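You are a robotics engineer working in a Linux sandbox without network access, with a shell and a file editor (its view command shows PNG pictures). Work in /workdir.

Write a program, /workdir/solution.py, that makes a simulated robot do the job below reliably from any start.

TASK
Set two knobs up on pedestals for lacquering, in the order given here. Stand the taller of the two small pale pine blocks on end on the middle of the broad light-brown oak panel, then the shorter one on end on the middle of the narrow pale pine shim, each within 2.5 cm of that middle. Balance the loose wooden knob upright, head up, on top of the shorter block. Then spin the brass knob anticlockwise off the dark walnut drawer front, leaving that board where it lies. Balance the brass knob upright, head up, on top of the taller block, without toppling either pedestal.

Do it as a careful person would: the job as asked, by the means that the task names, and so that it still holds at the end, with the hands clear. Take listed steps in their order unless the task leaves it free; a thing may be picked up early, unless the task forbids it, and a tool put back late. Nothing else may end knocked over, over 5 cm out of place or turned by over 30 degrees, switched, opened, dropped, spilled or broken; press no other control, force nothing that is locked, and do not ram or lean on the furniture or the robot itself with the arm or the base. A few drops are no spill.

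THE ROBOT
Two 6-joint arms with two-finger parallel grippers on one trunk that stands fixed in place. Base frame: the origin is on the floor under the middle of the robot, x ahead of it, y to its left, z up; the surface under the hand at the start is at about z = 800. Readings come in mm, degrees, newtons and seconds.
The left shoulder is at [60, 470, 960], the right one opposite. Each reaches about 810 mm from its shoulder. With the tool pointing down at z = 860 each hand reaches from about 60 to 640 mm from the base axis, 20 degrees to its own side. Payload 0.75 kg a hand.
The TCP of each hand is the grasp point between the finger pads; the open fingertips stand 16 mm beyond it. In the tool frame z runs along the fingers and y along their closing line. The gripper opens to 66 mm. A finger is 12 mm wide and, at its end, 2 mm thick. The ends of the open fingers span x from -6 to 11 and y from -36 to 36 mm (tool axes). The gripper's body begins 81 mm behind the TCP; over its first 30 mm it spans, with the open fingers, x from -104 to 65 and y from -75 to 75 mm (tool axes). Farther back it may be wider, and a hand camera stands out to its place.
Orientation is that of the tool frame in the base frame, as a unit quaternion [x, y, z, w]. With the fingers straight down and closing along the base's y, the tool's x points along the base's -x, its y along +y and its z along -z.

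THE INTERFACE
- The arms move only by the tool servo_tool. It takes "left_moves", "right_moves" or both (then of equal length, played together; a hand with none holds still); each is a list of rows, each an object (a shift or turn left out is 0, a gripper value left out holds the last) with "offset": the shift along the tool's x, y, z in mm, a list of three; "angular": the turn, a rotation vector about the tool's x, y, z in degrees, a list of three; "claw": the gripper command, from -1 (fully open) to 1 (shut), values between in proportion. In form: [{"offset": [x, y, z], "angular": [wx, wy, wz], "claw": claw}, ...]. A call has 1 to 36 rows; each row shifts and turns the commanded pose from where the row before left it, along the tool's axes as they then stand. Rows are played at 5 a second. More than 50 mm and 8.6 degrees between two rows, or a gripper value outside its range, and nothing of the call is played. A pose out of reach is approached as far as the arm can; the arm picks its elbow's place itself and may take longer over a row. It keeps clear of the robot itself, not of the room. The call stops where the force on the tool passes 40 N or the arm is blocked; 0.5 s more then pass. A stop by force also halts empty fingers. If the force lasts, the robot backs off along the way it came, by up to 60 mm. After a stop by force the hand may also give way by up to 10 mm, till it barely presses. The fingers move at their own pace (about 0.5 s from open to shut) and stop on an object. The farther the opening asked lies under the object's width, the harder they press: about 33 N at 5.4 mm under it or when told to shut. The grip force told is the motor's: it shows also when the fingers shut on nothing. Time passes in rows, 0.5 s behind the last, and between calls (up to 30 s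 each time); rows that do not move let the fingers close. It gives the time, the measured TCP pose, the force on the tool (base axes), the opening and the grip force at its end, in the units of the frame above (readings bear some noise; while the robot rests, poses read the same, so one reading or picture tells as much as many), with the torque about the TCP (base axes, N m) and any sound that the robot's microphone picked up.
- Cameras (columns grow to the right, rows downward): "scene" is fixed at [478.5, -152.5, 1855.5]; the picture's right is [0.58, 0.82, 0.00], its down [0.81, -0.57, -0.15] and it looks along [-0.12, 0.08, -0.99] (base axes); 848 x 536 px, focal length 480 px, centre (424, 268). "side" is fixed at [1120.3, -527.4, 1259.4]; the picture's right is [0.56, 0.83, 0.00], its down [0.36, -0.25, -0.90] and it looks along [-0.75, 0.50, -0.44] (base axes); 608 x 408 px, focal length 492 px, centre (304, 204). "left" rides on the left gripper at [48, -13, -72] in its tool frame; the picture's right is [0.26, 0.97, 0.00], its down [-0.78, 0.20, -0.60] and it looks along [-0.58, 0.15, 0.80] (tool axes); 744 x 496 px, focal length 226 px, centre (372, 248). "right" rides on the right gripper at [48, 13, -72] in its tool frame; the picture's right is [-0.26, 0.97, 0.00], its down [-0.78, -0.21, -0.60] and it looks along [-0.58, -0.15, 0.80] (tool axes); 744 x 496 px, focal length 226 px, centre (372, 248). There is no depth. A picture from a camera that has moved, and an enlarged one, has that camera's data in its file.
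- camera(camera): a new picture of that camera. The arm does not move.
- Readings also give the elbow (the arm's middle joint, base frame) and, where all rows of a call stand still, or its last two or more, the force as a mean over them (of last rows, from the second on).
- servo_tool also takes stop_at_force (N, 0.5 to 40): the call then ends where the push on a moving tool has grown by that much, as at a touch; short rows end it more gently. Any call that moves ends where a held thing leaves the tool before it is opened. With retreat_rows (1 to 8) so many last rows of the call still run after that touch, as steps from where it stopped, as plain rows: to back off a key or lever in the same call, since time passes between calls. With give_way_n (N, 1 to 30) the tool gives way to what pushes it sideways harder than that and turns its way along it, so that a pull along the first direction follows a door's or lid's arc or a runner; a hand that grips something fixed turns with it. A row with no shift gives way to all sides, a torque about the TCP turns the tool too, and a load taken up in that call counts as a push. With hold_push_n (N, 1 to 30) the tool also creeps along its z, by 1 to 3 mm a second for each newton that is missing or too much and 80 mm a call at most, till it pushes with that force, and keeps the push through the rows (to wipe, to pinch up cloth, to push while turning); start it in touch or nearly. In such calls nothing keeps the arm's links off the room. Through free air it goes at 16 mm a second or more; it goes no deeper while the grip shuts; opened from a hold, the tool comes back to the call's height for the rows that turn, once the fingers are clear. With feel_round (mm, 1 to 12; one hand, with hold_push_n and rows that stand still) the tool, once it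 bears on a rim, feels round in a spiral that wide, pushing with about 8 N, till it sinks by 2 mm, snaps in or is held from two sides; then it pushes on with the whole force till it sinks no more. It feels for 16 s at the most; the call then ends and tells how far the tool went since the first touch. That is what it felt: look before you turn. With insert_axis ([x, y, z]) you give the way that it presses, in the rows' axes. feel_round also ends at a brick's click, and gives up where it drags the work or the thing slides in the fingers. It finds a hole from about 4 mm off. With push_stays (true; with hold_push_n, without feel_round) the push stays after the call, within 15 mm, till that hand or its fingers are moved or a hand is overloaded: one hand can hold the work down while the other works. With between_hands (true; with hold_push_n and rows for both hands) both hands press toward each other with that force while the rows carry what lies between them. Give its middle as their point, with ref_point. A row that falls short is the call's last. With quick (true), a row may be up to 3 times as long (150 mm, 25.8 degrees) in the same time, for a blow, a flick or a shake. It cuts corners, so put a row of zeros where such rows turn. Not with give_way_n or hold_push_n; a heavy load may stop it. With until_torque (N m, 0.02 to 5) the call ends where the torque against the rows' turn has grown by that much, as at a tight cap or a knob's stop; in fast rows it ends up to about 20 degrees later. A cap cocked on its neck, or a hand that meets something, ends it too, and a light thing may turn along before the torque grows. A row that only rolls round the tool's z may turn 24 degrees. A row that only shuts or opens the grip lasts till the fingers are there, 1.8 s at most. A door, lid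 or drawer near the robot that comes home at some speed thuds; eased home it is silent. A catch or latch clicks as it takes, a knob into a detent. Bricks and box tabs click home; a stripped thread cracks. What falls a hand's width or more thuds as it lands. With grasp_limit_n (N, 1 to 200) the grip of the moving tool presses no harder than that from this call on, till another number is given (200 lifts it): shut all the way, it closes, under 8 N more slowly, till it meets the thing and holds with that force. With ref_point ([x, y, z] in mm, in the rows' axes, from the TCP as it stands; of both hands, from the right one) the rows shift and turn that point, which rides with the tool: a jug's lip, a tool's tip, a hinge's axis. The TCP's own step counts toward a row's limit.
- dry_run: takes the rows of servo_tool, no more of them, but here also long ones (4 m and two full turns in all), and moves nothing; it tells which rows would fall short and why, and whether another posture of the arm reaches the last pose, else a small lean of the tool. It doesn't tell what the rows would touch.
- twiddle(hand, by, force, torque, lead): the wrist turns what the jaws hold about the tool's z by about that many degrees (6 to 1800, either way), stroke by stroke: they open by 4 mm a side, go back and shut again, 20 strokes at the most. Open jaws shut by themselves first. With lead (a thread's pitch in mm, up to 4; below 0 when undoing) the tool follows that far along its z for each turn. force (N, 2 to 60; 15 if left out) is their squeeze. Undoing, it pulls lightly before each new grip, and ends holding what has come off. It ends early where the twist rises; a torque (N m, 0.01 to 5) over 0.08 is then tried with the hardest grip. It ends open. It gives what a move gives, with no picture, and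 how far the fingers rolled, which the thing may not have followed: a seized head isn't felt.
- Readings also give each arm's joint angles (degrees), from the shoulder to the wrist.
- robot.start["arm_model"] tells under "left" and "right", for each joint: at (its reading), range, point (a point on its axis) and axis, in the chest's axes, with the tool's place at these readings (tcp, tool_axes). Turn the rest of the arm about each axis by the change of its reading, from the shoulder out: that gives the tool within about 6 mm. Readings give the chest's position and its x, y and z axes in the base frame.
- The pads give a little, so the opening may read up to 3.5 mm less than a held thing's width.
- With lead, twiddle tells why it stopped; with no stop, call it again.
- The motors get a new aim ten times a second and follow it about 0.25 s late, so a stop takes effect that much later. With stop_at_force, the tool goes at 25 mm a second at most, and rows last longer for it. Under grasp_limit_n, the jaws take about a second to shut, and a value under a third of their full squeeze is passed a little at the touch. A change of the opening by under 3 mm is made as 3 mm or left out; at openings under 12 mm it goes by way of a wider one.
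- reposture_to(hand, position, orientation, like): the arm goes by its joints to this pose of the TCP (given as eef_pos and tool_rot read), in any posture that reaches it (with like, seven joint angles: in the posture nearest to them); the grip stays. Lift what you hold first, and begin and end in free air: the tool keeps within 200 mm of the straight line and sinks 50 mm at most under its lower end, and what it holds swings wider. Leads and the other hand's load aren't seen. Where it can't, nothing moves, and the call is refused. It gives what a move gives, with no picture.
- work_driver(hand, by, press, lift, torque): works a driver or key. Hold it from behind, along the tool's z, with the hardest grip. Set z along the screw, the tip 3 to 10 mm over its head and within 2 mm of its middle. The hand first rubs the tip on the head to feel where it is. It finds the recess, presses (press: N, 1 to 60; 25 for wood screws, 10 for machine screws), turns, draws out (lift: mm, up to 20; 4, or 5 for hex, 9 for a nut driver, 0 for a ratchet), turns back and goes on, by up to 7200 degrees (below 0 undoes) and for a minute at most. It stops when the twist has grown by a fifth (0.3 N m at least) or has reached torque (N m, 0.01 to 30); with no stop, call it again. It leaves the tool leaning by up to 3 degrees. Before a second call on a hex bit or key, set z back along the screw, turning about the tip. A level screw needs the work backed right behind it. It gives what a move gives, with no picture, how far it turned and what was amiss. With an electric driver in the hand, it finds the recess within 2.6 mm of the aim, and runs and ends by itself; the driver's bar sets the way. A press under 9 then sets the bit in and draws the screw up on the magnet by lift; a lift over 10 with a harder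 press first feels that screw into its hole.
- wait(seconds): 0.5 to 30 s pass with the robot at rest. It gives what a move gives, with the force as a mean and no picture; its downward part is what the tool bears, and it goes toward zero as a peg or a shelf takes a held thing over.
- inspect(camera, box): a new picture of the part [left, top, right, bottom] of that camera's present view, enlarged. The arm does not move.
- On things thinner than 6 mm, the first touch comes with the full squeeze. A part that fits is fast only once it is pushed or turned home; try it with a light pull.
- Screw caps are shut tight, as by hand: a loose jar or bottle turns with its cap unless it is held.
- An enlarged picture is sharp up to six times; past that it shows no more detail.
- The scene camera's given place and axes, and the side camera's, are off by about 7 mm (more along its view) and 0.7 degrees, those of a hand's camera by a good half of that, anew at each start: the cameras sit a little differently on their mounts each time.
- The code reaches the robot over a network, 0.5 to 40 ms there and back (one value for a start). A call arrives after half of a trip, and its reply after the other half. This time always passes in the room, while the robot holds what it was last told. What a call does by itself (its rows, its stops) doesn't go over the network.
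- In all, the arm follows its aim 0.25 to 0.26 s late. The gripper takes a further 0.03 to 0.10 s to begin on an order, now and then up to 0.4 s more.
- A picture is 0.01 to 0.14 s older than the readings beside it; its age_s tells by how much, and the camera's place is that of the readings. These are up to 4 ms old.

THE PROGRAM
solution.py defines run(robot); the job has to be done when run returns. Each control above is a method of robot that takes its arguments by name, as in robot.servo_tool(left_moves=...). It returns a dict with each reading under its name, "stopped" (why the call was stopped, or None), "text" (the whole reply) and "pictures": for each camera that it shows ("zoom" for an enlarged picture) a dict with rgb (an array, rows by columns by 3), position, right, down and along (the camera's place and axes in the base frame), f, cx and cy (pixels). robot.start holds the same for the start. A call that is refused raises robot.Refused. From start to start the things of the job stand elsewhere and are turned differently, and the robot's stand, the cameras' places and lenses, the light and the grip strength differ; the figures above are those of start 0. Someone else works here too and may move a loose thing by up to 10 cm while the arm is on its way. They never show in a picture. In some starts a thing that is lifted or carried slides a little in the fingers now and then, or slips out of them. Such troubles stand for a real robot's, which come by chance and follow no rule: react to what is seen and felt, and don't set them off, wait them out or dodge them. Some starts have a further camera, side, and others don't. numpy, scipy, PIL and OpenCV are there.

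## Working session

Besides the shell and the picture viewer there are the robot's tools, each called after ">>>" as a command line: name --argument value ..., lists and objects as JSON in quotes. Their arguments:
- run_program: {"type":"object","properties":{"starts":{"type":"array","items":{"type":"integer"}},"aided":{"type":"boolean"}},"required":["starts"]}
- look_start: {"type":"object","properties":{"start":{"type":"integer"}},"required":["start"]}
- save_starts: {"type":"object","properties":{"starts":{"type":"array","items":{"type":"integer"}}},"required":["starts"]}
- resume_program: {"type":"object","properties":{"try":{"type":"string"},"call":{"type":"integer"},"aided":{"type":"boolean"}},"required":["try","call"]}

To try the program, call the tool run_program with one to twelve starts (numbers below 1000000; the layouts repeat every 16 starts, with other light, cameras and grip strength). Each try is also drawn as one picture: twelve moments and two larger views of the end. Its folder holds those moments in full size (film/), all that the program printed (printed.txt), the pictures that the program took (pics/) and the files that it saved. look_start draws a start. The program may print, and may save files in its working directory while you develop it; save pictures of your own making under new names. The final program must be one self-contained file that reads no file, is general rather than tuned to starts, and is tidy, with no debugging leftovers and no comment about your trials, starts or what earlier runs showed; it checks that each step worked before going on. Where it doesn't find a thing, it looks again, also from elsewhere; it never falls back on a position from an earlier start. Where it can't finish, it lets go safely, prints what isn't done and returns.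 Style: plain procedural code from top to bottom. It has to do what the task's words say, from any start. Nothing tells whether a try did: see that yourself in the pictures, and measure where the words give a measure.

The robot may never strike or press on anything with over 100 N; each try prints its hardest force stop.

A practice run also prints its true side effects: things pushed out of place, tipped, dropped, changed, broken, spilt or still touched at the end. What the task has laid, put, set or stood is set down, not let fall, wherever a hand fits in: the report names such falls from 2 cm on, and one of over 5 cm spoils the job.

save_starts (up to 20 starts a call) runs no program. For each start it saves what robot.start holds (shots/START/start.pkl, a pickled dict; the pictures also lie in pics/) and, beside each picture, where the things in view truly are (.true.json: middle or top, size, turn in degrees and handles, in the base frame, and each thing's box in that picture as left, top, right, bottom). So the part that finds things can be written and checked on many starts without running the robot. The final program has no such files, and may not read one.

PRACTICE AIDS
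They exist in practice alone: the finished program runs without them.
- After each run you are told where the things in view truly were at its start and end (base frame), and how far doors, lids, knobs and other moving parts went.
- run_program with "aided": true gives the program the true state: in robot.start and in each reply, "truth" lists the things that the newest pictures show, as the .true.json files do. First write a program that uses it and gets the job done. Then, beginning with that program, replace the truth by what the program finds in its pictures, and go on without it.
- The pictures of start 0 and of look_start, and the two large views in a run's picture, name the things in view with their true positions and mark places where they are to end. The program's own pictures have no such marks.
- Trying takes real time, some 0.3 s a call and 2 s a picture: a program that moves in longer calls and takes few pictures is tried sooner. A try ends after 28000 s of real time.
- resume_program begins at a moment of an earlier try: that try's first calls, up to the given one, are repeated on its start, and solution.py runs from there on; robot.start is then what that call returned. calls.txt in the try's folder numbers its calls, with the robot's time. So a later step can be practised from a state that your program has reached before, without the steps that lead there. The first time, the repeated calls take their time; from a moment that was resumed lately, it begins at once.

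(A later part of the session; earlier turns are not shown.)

View /workdir/my/scene0.png

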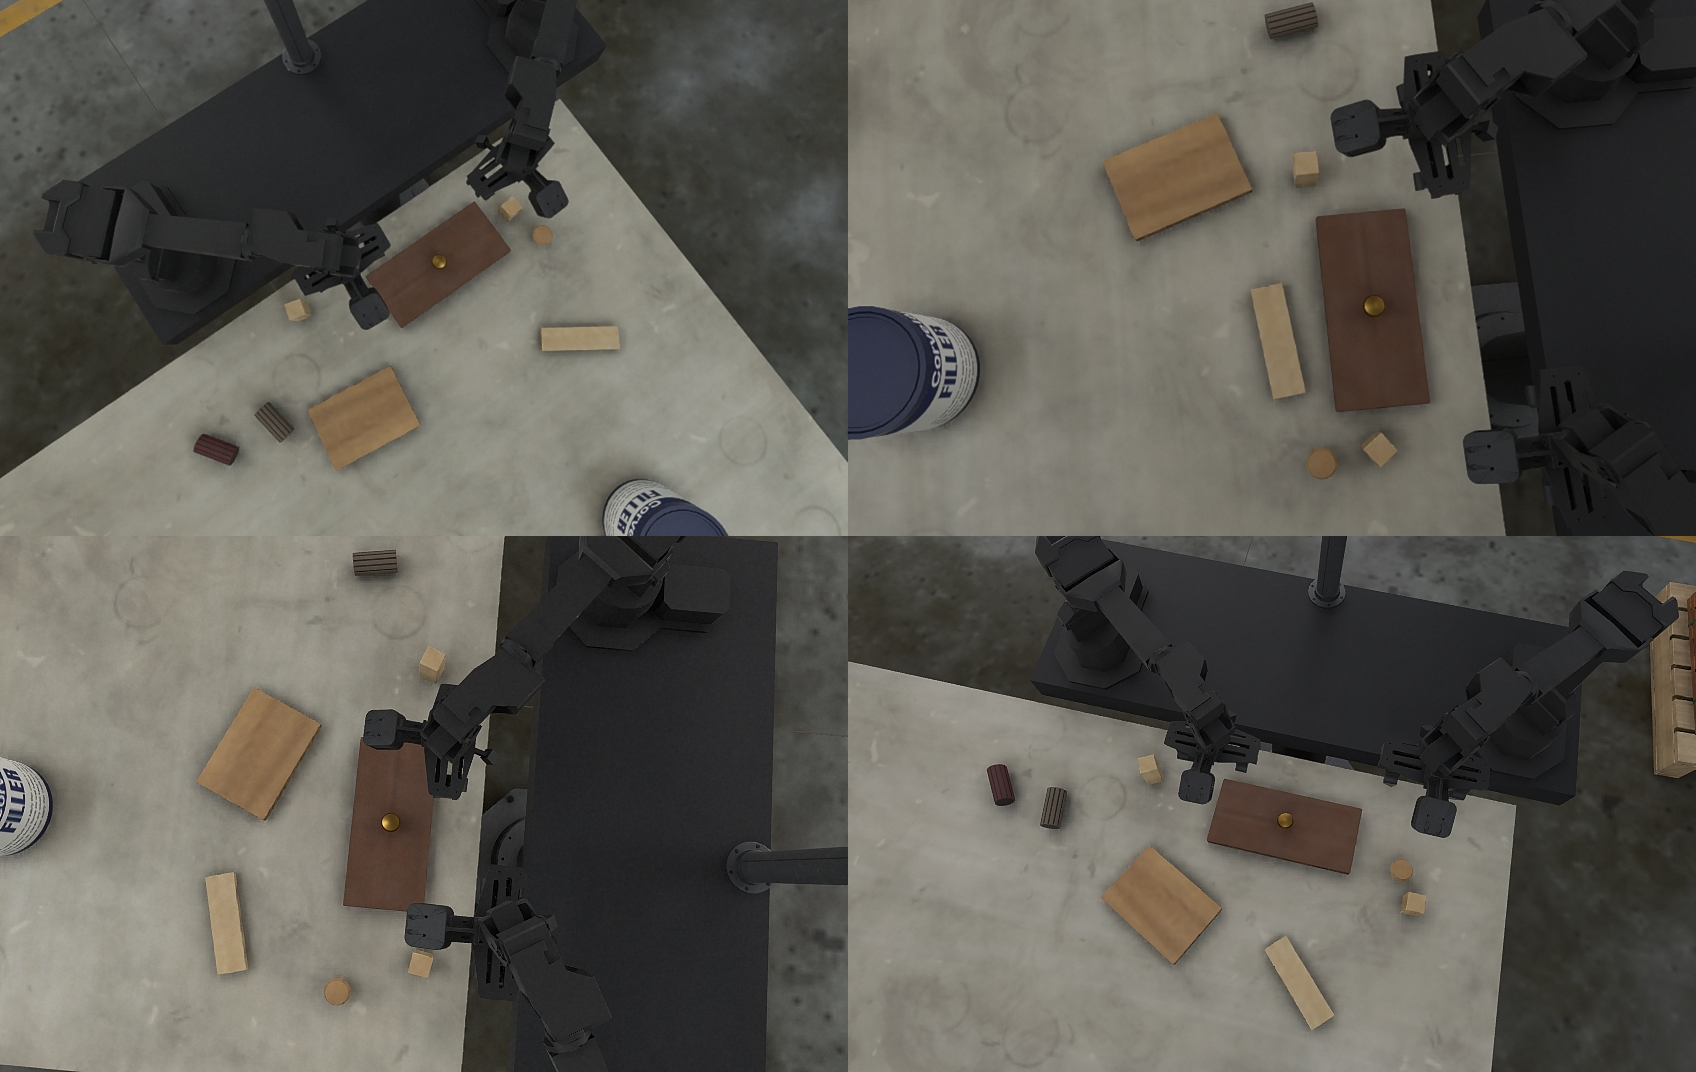

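View /workdir/my/scene1.png

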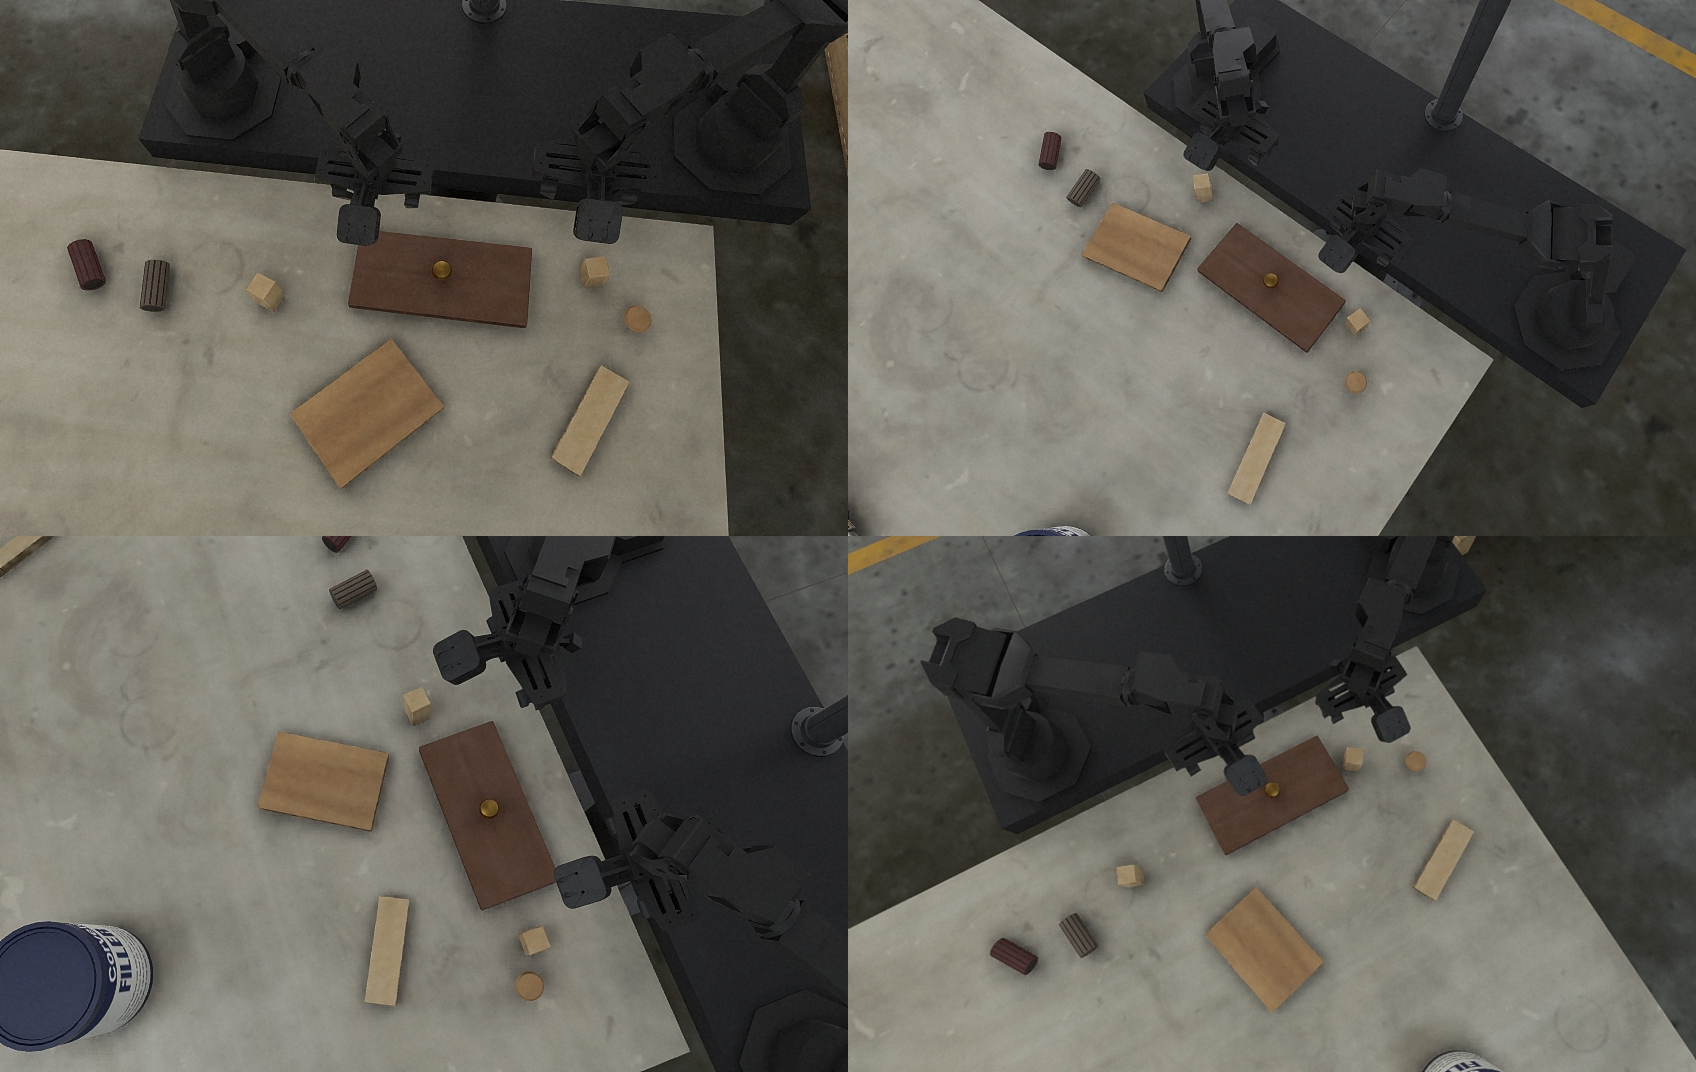

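View /workdir/my/scene2.png

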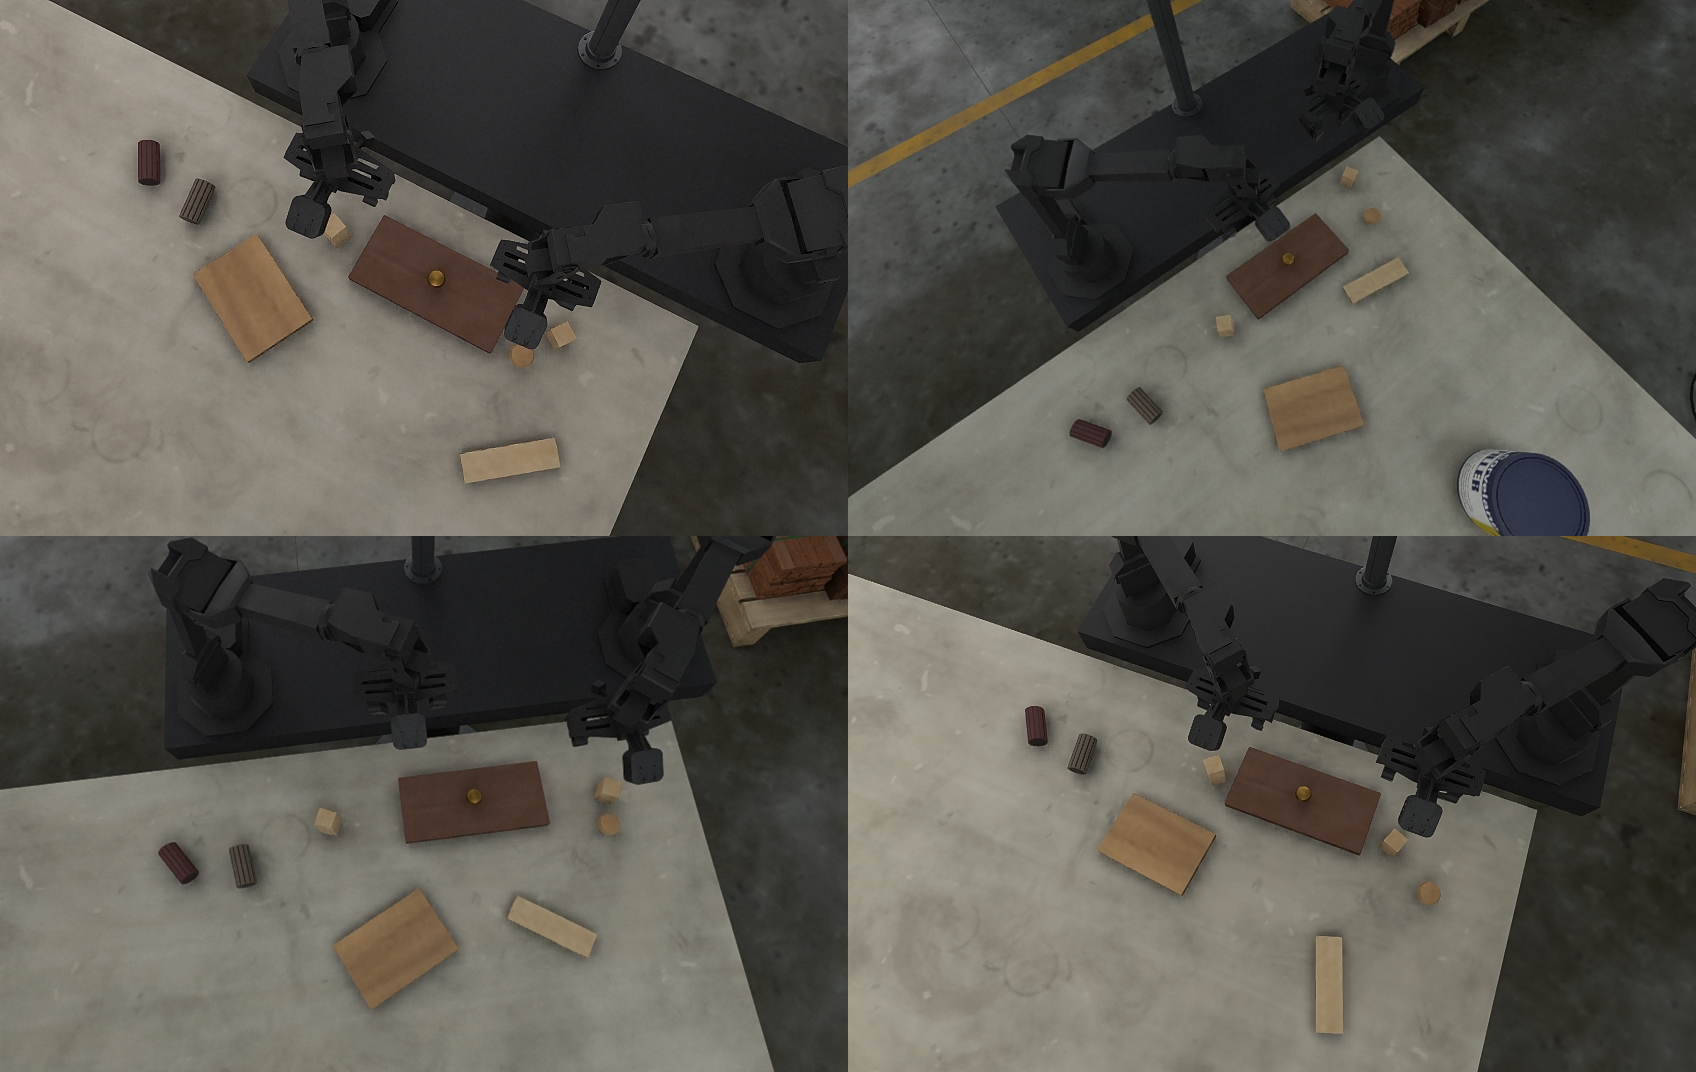

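View /workdir/my/scene3.png

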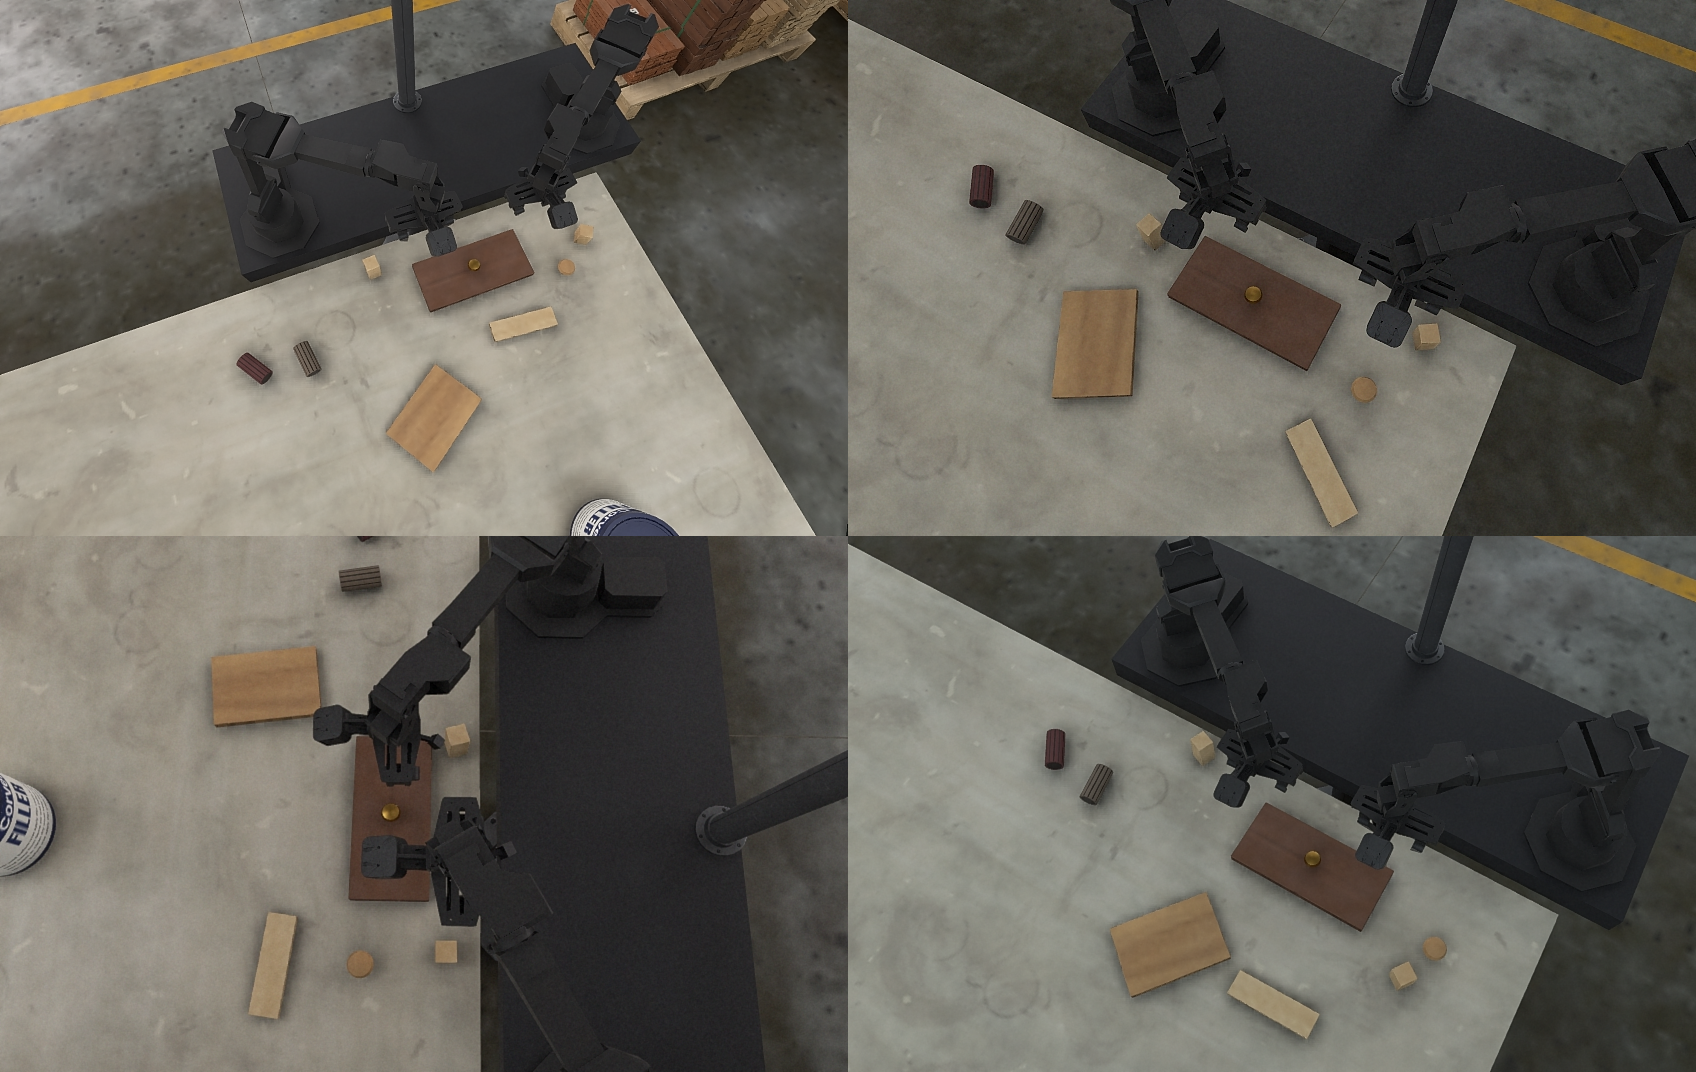

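```bash
cd /workdir; python3 -c "
import pickle,numpy as np
from PIL import Image
rows=[]
for s in [1,2,7]:
    d=pickle.load(open(f'shots/{s}/start.pkl','rb'))
    rows.append(np.hstack([d['pictures'][c]['rgb'] for c in ('left','right')]))
Image.fromarray(np.vstack(rows)).save('my/hands.png')
"
```

```text
(no output)
```

View /workdir/my/hands.png

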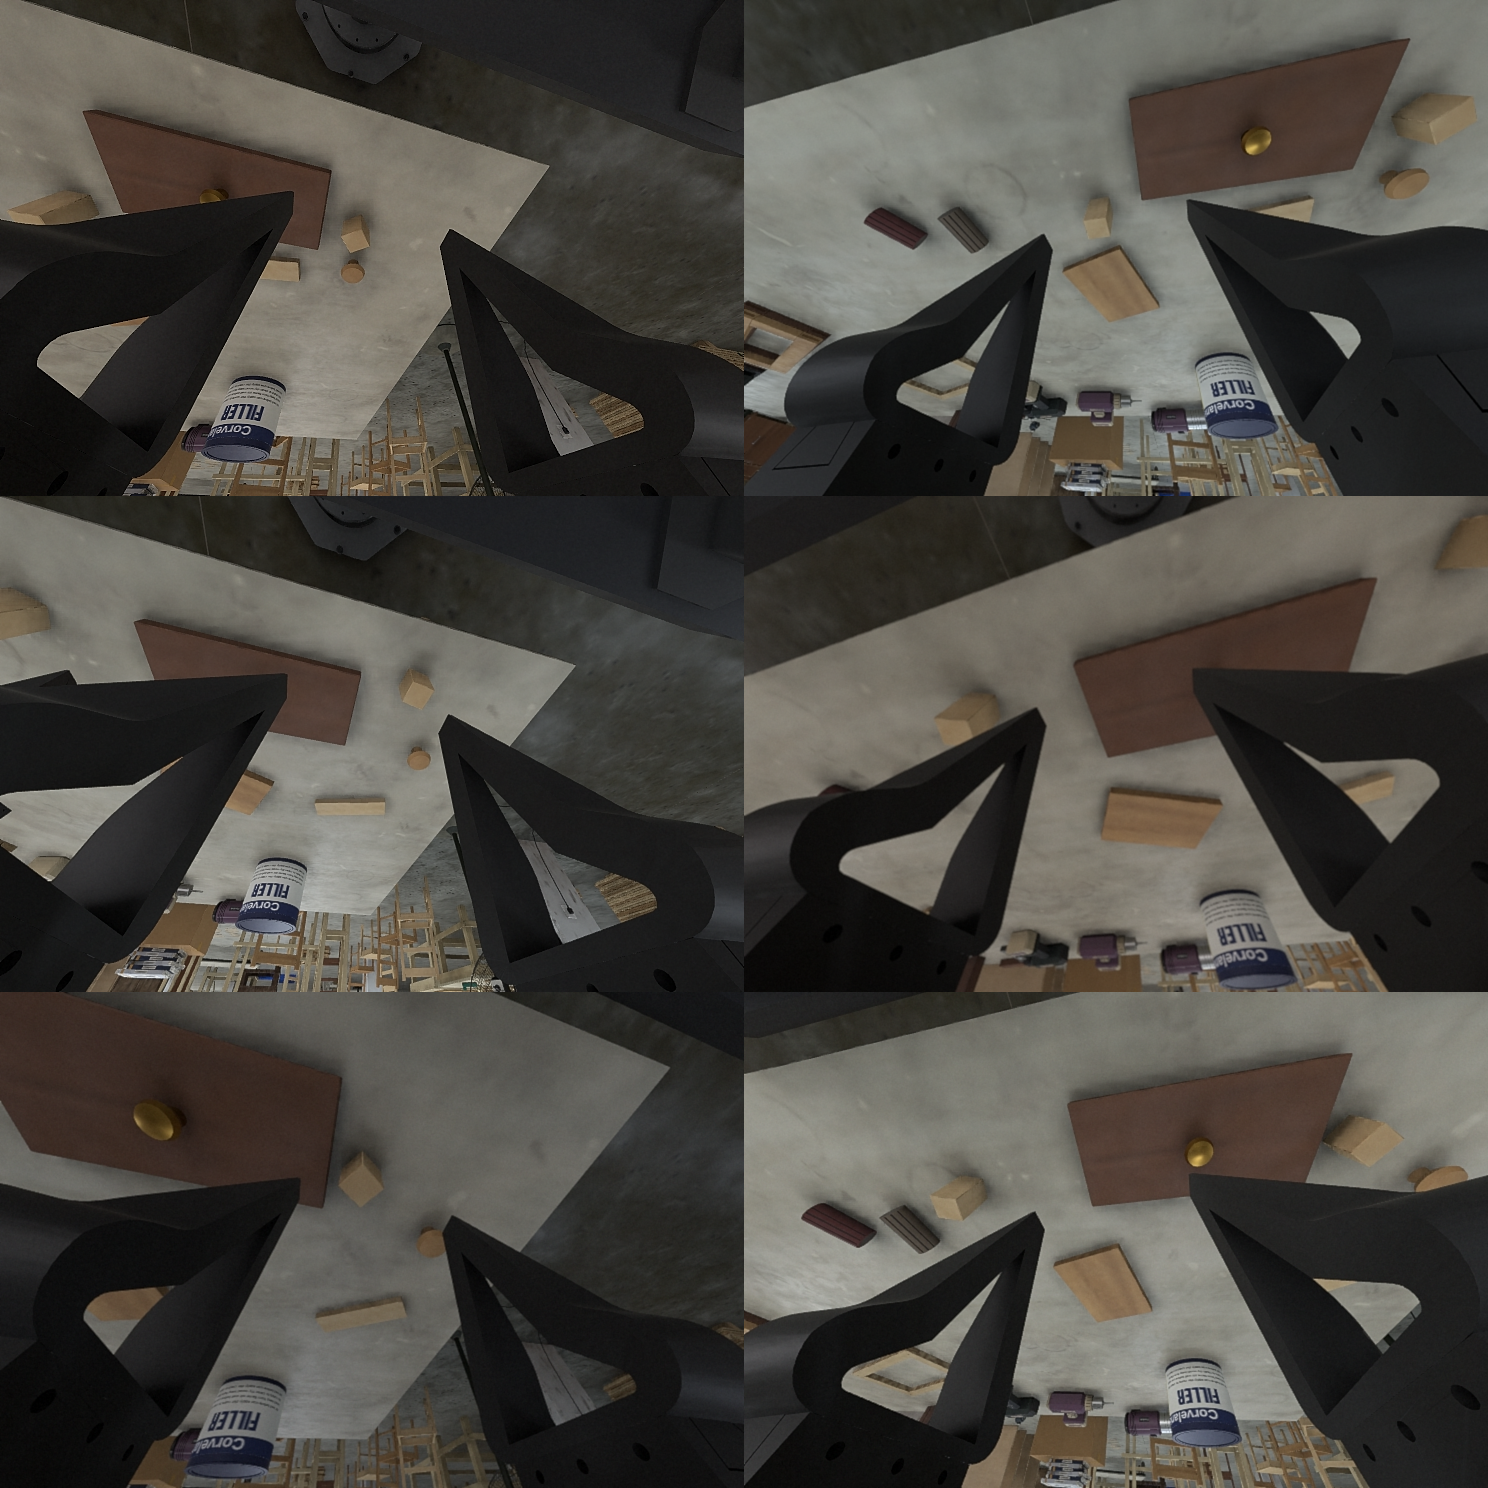

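```bash
cd /workdir; cat > solution.py <<'EOF'
import numpy as np, pickle, time, os
from scipy.spatial.transform import Rotation as Rot
LOG=[]
def tool_frame(heading, tilt):
    return Rot.from_euler('z',heading,degrees=True).as_matrix()@Rot.from_euler('y',-tilt,degrees=True).as_matrix()@np.diag([-1.,1,-1])
def pose(r,h): return np.array(r[h+'_eef_pos']), Rot.from_quat(r[h+'_tool_rot']).as_matrix()
def rows_between(p0,R0,p1,R1,step=25,turn=6):
    w=Rot.from_matrix(R0.T@R1).as_rotvec()
    n=int(max(1,np.ceil(np.linalg.norm(p1-p0)/step),np.ceil(np.degrees(np.linalg.norm(w))/turn)))
    rows=[];R=R0
    for i in range(n):
        rows.append({'offset':(R.T@(p1-p0)/n).tolist(),'angular':np.degrees(w/n).tolist()})
        R=R@Rot.from_rotvec(w/n).as_matrix()
    return rows
def proj(c,P):
    d=np.array(P)-c['position']; z=d@c['along']
    return c['cx']+c['f']*(d@c['right'])/z, c['cy']+c['f']*(d@c['down'])/z
def run(robot):
    r=robot.start
    print(os.getcwd(), dir(robot)); print(r.get('truth'))
    cmd={h:pose(r,h) for h in('left','right')}
    def call(name,**k):
        t=time.time(); r=getattr(robot,name)(**k); LOG.append((name,k,r))
        print('##',name,round(time.time()-t,2),r.get('time_s'),r.get('stopped'),list(r.get('pictures',{})))
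        return r
    def go(h,p,R):
        p=np.array(p,float)
        r=call('servo_tool',**{h+'_moves':rows_between(*cmd[h],p,R)})
        cmd[h]=(p,R); q,Q=pose(r,h)
        print(h,p,'err',(q-p).round(1),Rot.from_matrix(Q@R.T).as_rotvec(degrees=True).round(2),r[h+'_force'],r[h+'_joint angles'])
        return r
    for P in ([370,-20,836],[452,206,820]):
        u,v=proj(r['pictures']['side'],P)
        z=call('inspect',camera='side',box=[int(u-36),int(v-24),int(u+36),int(v+24)])
        print(z['text'], {k:(v if k!='rgb' else v.shape) for k,v in z['pictures']['zoom'].items()}, list(z))
    r=go('left',[400,250,950],tool_frame(-35,35)); print(r['text'])
    r=call('servo_tool',left_moves=[{}]); print(r['text'])
    r=call('camera',camera='left'); print(r['text'])
    r=go('left',[425,225,890],tool_frame(-35,35))
    r=call('camera',camera='left')
    for i in range(6): r=go('left',[425+i+1,225,890],tool_frame(-35,35))
    for i in range(6): r=go('left',[430-i,225,890],tool_frame(-35,35))
    r=call('camera',camera='left')
    r=go('left',[660,150,900],tool_frame(-28,40))
    r=call('camera',camera='left')
    r=go('left',[350,350,1000],tool_frame(-20,20))
    r=call('camera',camera='left')
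    r=go('right',[330,-80,950],tool_frame(55,35))
    r=call('camera',camera='right')
    r=go('right',[350,-50,885],tool_frame(55,45))
    r=call('camera',camera='right')
    z=call('inspect',camera='right',box=[248,100,496,300])
    r=go('right',[370,-20,900],tool_frame(55,0))
    r=call('camera',camera='right')
    r=call('dry_run',right_moves=[{'offset':[-300,0,0]}]); print(r)
    r=call('camera',camera='scene')
    pickle.dump(LOG,open('log.pkl','wb'))
EOF
```

```text
(no output)
```

>>> run_program --starts '[0]' --aided true

```text
start 0: the program ran to its end; ended at 26 s after 33 calls; force stops 0; side effects: none; picture: runs/002_start0/film.png
truly, at the start (base frame, mm): pine block middle [282.0, -327.0, 835.0], turned -104.0 degrees; oak panel middle [548.0, -342.0, 808.0], turned -98.0 degrees; pine block middle [363.0, 182.0, 825.0], turned 95.0 degrees; pine shim middle [683.0, 138.0, 807.0], turned 56.0 degrees; large oak knob middle [452.0, 206.0, 820.0], turned 59.0 degrees; walnut drawer front middle [370.0, -20.0, 810.0], turned -90.0 degrees; brass knob middle [370.0, -20.0, 836.0], turned -90.0 degrees; sanding sleeve middle [447.0, -500.0, 820.0], turned 10.0 degrees
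truly, at the end (base frame, mm): pine block middle [282.0, -327.0, 835.0], turned -104.0 degrees; oak panel middle [548.0, -342.0, 808.0], turned -98.0 degrees; pine block middle [363.0, 182.0, 825.0], turned 95.0 degrees; pine shim middle [683.0, 138.0, 807.0], turned 56.0 degrees; large oak knob middle [452.0, 206.0, 820.0], turned 59.0 degrees; walnut drawer front middle [370.0, -20.0, 810.0], turned -90.0 degrees; brass knob middle [370.0, -20.0, 836.0], turned -90.0 degrees
.0, 123.0, 6.0, 14.8, -7.1]
## camera 0.66 None None ['left']
## servo_tool 3.61 15.7 None []
left [660. 150. 900.] err [-4.  -1.7  0.3] [-0.32  0.63 -0.52] [-24.3, 12.4, -1.4] [28.2, 46.4, 0.0, 57.1, 1.0, 37.0, -0.7]
## camera 0.96 None None ['left']
## servo_tool 5.06 19.4 None []
left [ 350.  350. 1000.] err [ 2.3 -3.4 -2.1] [-0.41  0.42  0.14] [11.4, -5.4, 1.6] [23.2, -18.8, 0.0, 123.7, -0.7, 55.3, 3.6]
## camera 0.73 None None ['left']
## servo_tool 3.85 22.2 None []
right [330. -80. 950.] err [0.2 1.1 7.9] [ 0.47 -0.6  -0.  ] [1.0, 1.9, 6.7] [55.6, 5.8, 0.0, 110.4, -1.1, 28.1, 1.3]
## camera 0.87 None None ['right']
## servo_tool 1.77 23.5 None []
right [350. -50. 885.] err [2.7 0.4 7.8] [ 0.47 -0.54  0.  ] [2.5, 3.1, 7.3] [55.3, 16.8, 0.0, 114.3, -6.3, 3.4, 6.3]
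## camera 0.62 None None ['right']
## inspect 0.76 None None ['zoom']
## servo_tool 2.74 25.7 None []
right [370. -20. 900.] err [ 0.7 -1.3  1.8] [ 0.16 -0.31 -0.08] [-15.2, -22.2, -3.2] [55.4, 42.7, 0.0, 54.7, -0.2, 82.3, 0.5]
## camera 0.62 None None ['right']
## dry_run 0.17 None None []
{'stopped': None, 'text': 'right hand would fall short: row 1 (row 1: the arm is stretched; short by 259.0 mm and 0.0 degrees; no clear posture reaches the last pose from here)', 'right hand would fall short': 'row 1 (row 1: the arm is stretched; short by 259.0 mm and 0.0 degrees; no clear posture reaches the last pose from here)', 'truth': [{'name': 'pine block', 'centre': [282.0, -327.0, 835.0], 'size': [35.0, 35.0, 70.0], 'yaw': -104.0, 'tilt': 0, 'foot_top_z': [800.0, 870.0]}, {'name': 'oak panel', 'centre': [548.0, -342.0, 808.0], 'size': [200.0, 140.0, 16.0], 'yaw': -98.0, 'tilt': 0, 'foot_top_z': [800.0, 816.0]}, {'name': 'pine block', 'centre': [363.0, 182.0, 825.0], 'size': [35.0, 35.0, 50.0], 'yaw': 95.0, 'tilt': 0, 'foot_top_z': [800.0, 850.0]}, {'name': 'pine shim', 'centre': [683.0, 138.0, 807.0], 'size': [170.0, 50.0, 14.0], 'yaw': 56.0, 'tilt': 0, 'foot_top_z': [800.0, 814.0]}, {'name': 'large oak knob', 'centre': [452.0, 206.0, 820.0], 'size': [46.0, 46.0, 40.0], 'yaw': 59.0, 'tilt': 0, 'foot_top_z': [800.0, 840.0]}, {'name': 'walnut drawer front', 'centre': [370.0, -20.0, 810.0], 'size': [300.0, 140.0, 20.0], 'yaw': -90.0, 'tilt': 0, 'foot_top_z': [800.0, 820.0]}, {'name': 'brass knob', 'centre': [370.0, -20.0, 836.0], 'size': [34.0, 34.0, 33.0], 'yaw': -90.0, 'tilt': 0, 'foot_top_z': [820.0, 853.0], 'handles': [[370.0, -20.0, 843.0]]}], 'pictures': {}}
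## camera 0.56 None None ['scene']
```

```bash
cd /workdir; ls runs runs/002_start0 runs/002_start0/*/; cut -c1-400 runs/002_start0/printed.txt | head -120; cat runs/002_start0/calls.txt | cut -c1-200 | head
```

```text
runs:
002_start0

runs/002_start0:
calls.txt
film
film.png
log.pkl
pics
printed.txt
solution.py

runs/002_start0/film/:
00_0s.png
01_5s.png
02_5s.png
03_10s.png
04_10s.png
05_16s.png
06_16s.png
07_22s.png
08_22s.png
09_26s.png
10_26s.png
11_26s.png

runs/002_start0/pics/:
000_left.json
000_left.png
000_right.json
000_right.png
000_scene.json
000_scene.png
000_side.json
000_side.png
001_zoom.json
001_zoom.png
002_zoom.json
002_zoom.png
005_left.json
005_left.png
007_left.json
007_left.png
022_left.json
022_left.png
025_left.json
025_left.png
027_left.json
027_left.png
030_right.json
030_right.png
032_right.json
032_right.png
033_zoom.json
033_zoom.png
035_right.json
035_right.png
037_scene.json
037_scene.png
/workdir/runs/002_start0 ['Refused', '__class__', '__copy__', '__deepcopy__', '__delattr__', '__dict__', '__dir__', '__doc__', '__eq__', '__firstlineno__', '__format__', '__ge__', '__getattr__', '__getattribute__', '__getstate__', '__gt__', '__hash__', '__init__', '__init_subclass__', '__le__', '__lt__', '__module__', '__ne__', '__new__', '__reduce__', '__reduce_ex__', '__repr__', '__setattr__', '
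[{'name': 'pine block', 'centre': [282.0, -327.0, 835.0], 'size': [35.0, 35.0, 70.0], 'yaw': -104.0, 'tilt': 0, 'foot_top_z': [800.0, 870.0]}, {'name': 'oak panel', 'centre': [548.0, -342.0, 808.0], 'size': [200.0, 140.0, 16.0], 'yaw': -98.0, 'tilt': 0, 'foot_top_z': [800.0, 816.0]}, {'name': 'pine block', 'centre': [363.0, 182.0, 825.0], 'size': [35.0, 35.0, 50.0], 'yaw': 95.0, 'tilt': 0, 'foot_t
## inspect 0.61 None None ['zoom']
8.44 times; it has an f, cx and cy of its own {'position': array([1120.3, -527.4, 1259.4]), 'right': array([0.5587, 0.8294, 0.    ]), 'down': array([ 0.3644, -0.2455, -0.8983]), 'along': array([-0.7451,  0.5018, -0.4394]), 'f': 4156.6, 'cx': 304.0, 'cy': 280.0, 'age_s': 0.084, 'rgb': (408, 608, 3)} ['stopped', 'text', '8.44 times; it has an f, cx and cy of its own', 'truth', 'pictures']
## inspect 0.37 None None ['zoom']
8.44 times; it has an f, cx and cy of its own {'position': array([1120.3, -527.4, 1259.4]), 'right': array([0.5587, 0.8294, 0.    ]), 'down': array([ 0.3644, -0.2455, -0.8983]), 'along': array([-0.7451,  0.5018, -0.4394]), 'f': 4156.6, 'cx': -616.4, 'cy': 322.2, 'age_s': 0.114, 'rgb': (408, 608, 3)} ['stopped', 'text', '8.44 times; it has an f, cx and cy of its own', 'truth', 'pictures']
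## servo_tool 3.22 2.4 None []
left [400. 250. 950.] err [-1.7 -2.3 -4.6] [ 0.26  1.13 -0.3 ] [11.9, -8.8, -0.4] [32.3, -4.6, 0.0, 125.1, 4.7, 25.8, -6.6]
time_s: 2.4
left_eef_pos: [398.3, 247.7, 945.4]
left_tool_rot: [0.289, 0.912, -0.092, 0.277]
left_force: [11.9, -8.8, -0.4]
left_wrist_torque: [0.2, 0.24, -0.07]
left_finger_gap: 65.9
left_grip_force: 0.0
left_joint angles: [32.3, -4.6, 0.0, 125.1, 4.7, 25.8, -6.6]
left_elbow: [90.1, 451.1, 1263.9]
right_eef_pos: [310.8, -170.8, 1061.7]
right_tool_rot: [0.0, 1.0, -0.005, -0.003]
right_force: [-2.3, -2.0, -1.7]
right_wrist_torque: [0.13, -0.15, 0.02]
right_finger_gap: 65.9
right_grip_force: 0.2
right_joint angles: [50.1, 6.4, 0.0, 81.7, -0.1, 92.6, 50.0]
right_elbow: [119.0, -398.9, 1251.0]
left joints allow a turn about the tool's z of: [170.0, -180.0]
chest position: [0.2, -0.1, 960.0]
chest axes: [[1.0, 0.0, 0.0], [0.0, 1.0, 0.0], [0.0, 0.0, 1.0]]
## servo_tool 1.01 3.1 None []
time_s: 3.1
left_eef_pos: [398.2, 248.2, 944.9]
left_tool_rot: [0.288, 0.912, -0.093, 0.277]
left_force: [11.6, -9.0, -0.5]
left_mean force: [12.34, -9.2, -0.23]
left_wrist_torque: [0.29, 0.29, -0.09]
left_finger_gap: 65.9
left_grip_force: 0.0
left_joint angles: [32.2, -4.6, 0.0, 125.3, 5.1, 25.5, -6.8]
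left_elbow: [90.1, 451.1, 1263.9]
right_eef_pos: [310.8, -170.8, 1061.7]
right_tool_rot: [0.0, 1.0, -0.005, -0.003]
right_force: [-1.6, -1.7, -2.2]
right_mean force: [-1.91, -1.46, -1.82]
right_wrist_torque: [0.15, -0.12, 0.0]
right_finger_gap: 65.9
right_grip_force: 0.1
right_joint angles: [50.1, 6.4, 0.0, 81.7, -0.1, 92.6, 50.0]
right_elbow: [119.0, -398.9, 1251.0]
left joints allow a turn about the tool's z of: [170.0, -180.0]
chest position: [0.2, -0.1, 960.0]
chest axes: [[1.0, 0.0, 0.0], [0.0, 1.0, 0.0], [0.0, 0.0, 1.0]]
## camera 1.08 None None ['left']
taken
## servo_tool 1.53 4.3 None []
left [425. 225. 890.] err [-3.3  2.3  2.6] [-0.19  0.54  0.11] [-11.4, 6.7, 1.3] [33.2, 6.5, 0.0, 123.8, 5.4, 15.1, -6.4]
## camera 0.58 None None ['left']
## servo_tool 1.07 5.0 None []
left [426. 225. 890.] err [-3.7  1.6  1.5] [-0.37  0.57 -0.09] [-11.9, 5.8, 2.1] [33.2, 6.8, 0.0, 123.7, 5.9, 14.9, -7.0]
## servo_tool 1.18 5.8 None []
left [427. 225. 890.] err [-3.7  0.7  2.9] [-0.37  0.45 -0.19] [-11.6, 7.0, 0.3] [33.2, 6.9, 0.0, 123.5, 6.1, 14.9, -7.2]
## servo_tool 0.93 6.5 None []
left [428. 225. 890.] err [-3.5 -0.1  2.6] [-0.44  0.36 -0.07] [-12.8, 6.7, 0.5] [33.2, 7.1, 0.0, 123.2, 6.1, 14.9, -7.2]
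## servo_tool 0.99 7.2 None []
left [429. 225. 890.] err [-3.8  0.3  2.4] [-0.44  0.36 -0.07] [-12.1, 6.7, 0.5] [33.1, 7.2, 0.0, 123.2, 6.5, 14.9, -7.7]
## servo_tool 1.0 8.0 None []
left [430. 225. 890.] err [-4.1  0.5  2.5] [-0.41  0.35 -0.18] [-12.7, 5.9, 0.6] [32.9, 7.2, 0.0, 123.1, 6.8, 14.9, -8.1]
## servo_tool 1.02 8.7 None []
left [431. 225. 890.] err [-3.3  0.4  2.5] [-0.45  0.21 -0.2 ] [-13.3, 6.2, 0.5] [32.8, 7.5, 0.0, 122.7, 7.0, 14.9, -8.4]
## servo_tool 1.04 9.4 None []
left [430. 225. 890.] err [-2.1  0.3  2.6] [-0.45  0.21 -0.2 ] [-7.0, 3.7, 1.3] [32.8, 7.5, 0.0, 122.7, 6.9, 14.9, -8.4]
## servo_tool 1.01 10.1 None []
left [429. 225. 890.] err [-1.   0.4  2.6] [-0.58  0.29 -0.1 ] [-1.6, 2.2, 1.9] [32.8, 7.5, 0.0, 122.7, 6.8, 14.9, -8.2]
## servo_tool 1.21 10.9 None []
left [428. 225. 890.] err [0.  0.4 2.5] [-0.51  0.26  0.04] [2.9, -0.6, 1.6] [32.9, 7.5, 0.0, 122.7, 6.5, 14.9, -7.7]
## servo_tool 1.0 11.6 None []
left [427. 225. 890.] err [0.9 0.4 2.4] [-0.51  0.26  0.04] [3.0, -0.1, 1.0] [32.9, 7.5, 0.0, 122.7, 6.5, 14.9, -7.7]
## servo_tool 0.97 12.3 None []
left [426. 225. 890.] err [ 1.4 -0.5  2.2] [-0.47  0.37  0.03] [7.4, -3.1, 3.3] [33.0, 7.5, 0.0, 122.7, 6.1, 14.9, -7.2]
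## servo_tool 0.96 13.0 None []
left [425. 225. 890.] err [0.9 0.1 0.8] [-0.4   0.5  -0.05] [8.6, -3.1, 1.2] [33.1, 7.5, 0.0, 123.0, 6.0, 14.8, -7.1]
## camera 0.66 None None ['left']
## servo_tool 3.61 15.7 None []
left [660. 150. 900.] err [-4.  -1.7  0.3] [-0.32  0.63 -0.52] [-24.3, 12.4, -1.4] [28.2, 46.4, 0.0, 57.1, 1.0, 37.0, -0.7]
## camera 0.96 None None ['left']
## servo_tool 5.06 19.4 None []
left [ 350.  350. 1000.] err [ 2.3 -3.4 -2.1] [-0.41  0.42  0.14] [11.4, -5.4, 1.6] [23.2, -18.8, 0.0, 123.7, -0.7, 55.3, 3.6]
## camera 0.73 None None ['left']
## servo_tool 3.85 22.2 None []
right [330. -80. 950.] err [0.2 1.1 7.9] [ 0.47 -0.6  -0.  ] [1.0, 1.9, 6.7] [55.6, 5.8, 0.0, 110.4, -1.1, 28.1, 1.3]
## camera 0.87 None None ['right']
## servo_tool 1.77 23.5 None []
right [350. -50. 885.] err [2.7 0.4 7.8] [ 0.47 -0.54  0.  ] [2.5, 3.1, 7.3] [55.3, 16.8, 0.0, 114.3, -6.3, 3.4, 6.3]
## camera 0.62 None None ['right']
## inspect 0.76 None None ['zoom']
## servo_tool 2.74 25.7 None []
right [370. -20. 900.] err [ 0.7 -1.3  1.8] [ 0.16 -0.31 -0.08] [-15.2, -22.2, -3.2] [55.4, 42.7, 0.0, 54.7, -0.2, 82.3, 0.5]
## camera 0.62 None None ['right']
## dry_run 0.17 None None []
{'stopped': None, 'text': 'right hand would fall short: row 1 (row 1: the arm is stretched; short by 259.0 mm and 0.0 degrees; no clear posture reaches the last pose from here)', 'right hand would fall short': 'row 1 (row 1: the arm is stretched; short by 259.0 mm and 0.0 degrees; no clear posture reaches the last pose from here)', 'truth': [{'name': 'pine block', 'centre': [282.0, -327.0, 835.0],
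## camera 0.56 None None ['scene']
1 0.1 s inspect
2 0.1 s inspect
3 2.4 s servo_tool
4 3.1 s servo_tool
5 3.2 s camera
6 4.3 s servo_tool
7 4.3 s camera
8 5.0 s servo_tool
9 5.8 s servo_tool
10 6.5 s servo_tool
```

View /workdir/runs/002_start0/film.png

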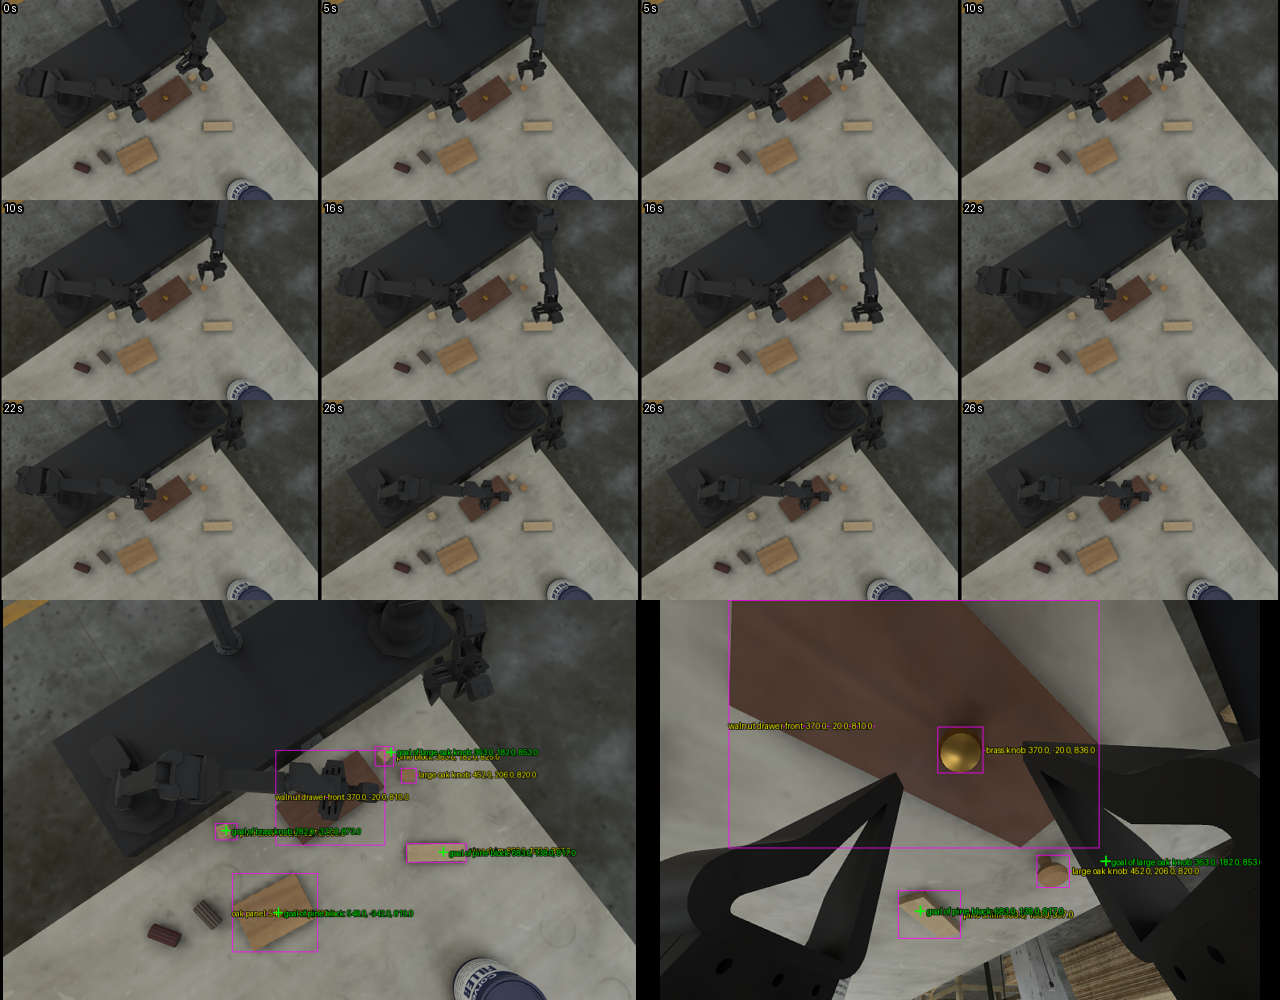

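```bash
cd /workdir; cat > my/mont.py <<'EOF'
import sys, numpy as np
from PIL import Image
def mont(ims,cols,out,scale=1):
    ims=[np.array(Image.open(i).convert('RGB')) if isinstance(i,str) else i for i in ims]
    H=max(i.shape[0] for i in ims);W=max(i.shape[1] for i in ims)
    rows=(len(ims)+cols-1)//cols
    M=np.zeros((rows*H,cols*W,3),np.uint8)
    for k,i in enumerate(ims):
        M[k//cols*H:k//cols*H+i.shape[0],k%cols*W:k%cols*W+i.shape[1]]=i
    im=Image.fromarray(M)
    if scale!=1: im=im.resize((int(im.width*scale),int(im.height*scale)),Image.LANCZOS)
    im.save(out)
if __name__=='__main__':
    mont(sys.argv[4:],int(sys.argv[2]),sys.argv[1],float(sys.argv[3]))
EOF
P=runs/002_start0/pics; python3 my/mont.py my/a.png 2 1 $P/001_zoom.png $P/002_zoom.png $P/007_left.png $P/033_zoom.png
```

```text
(no output)
```

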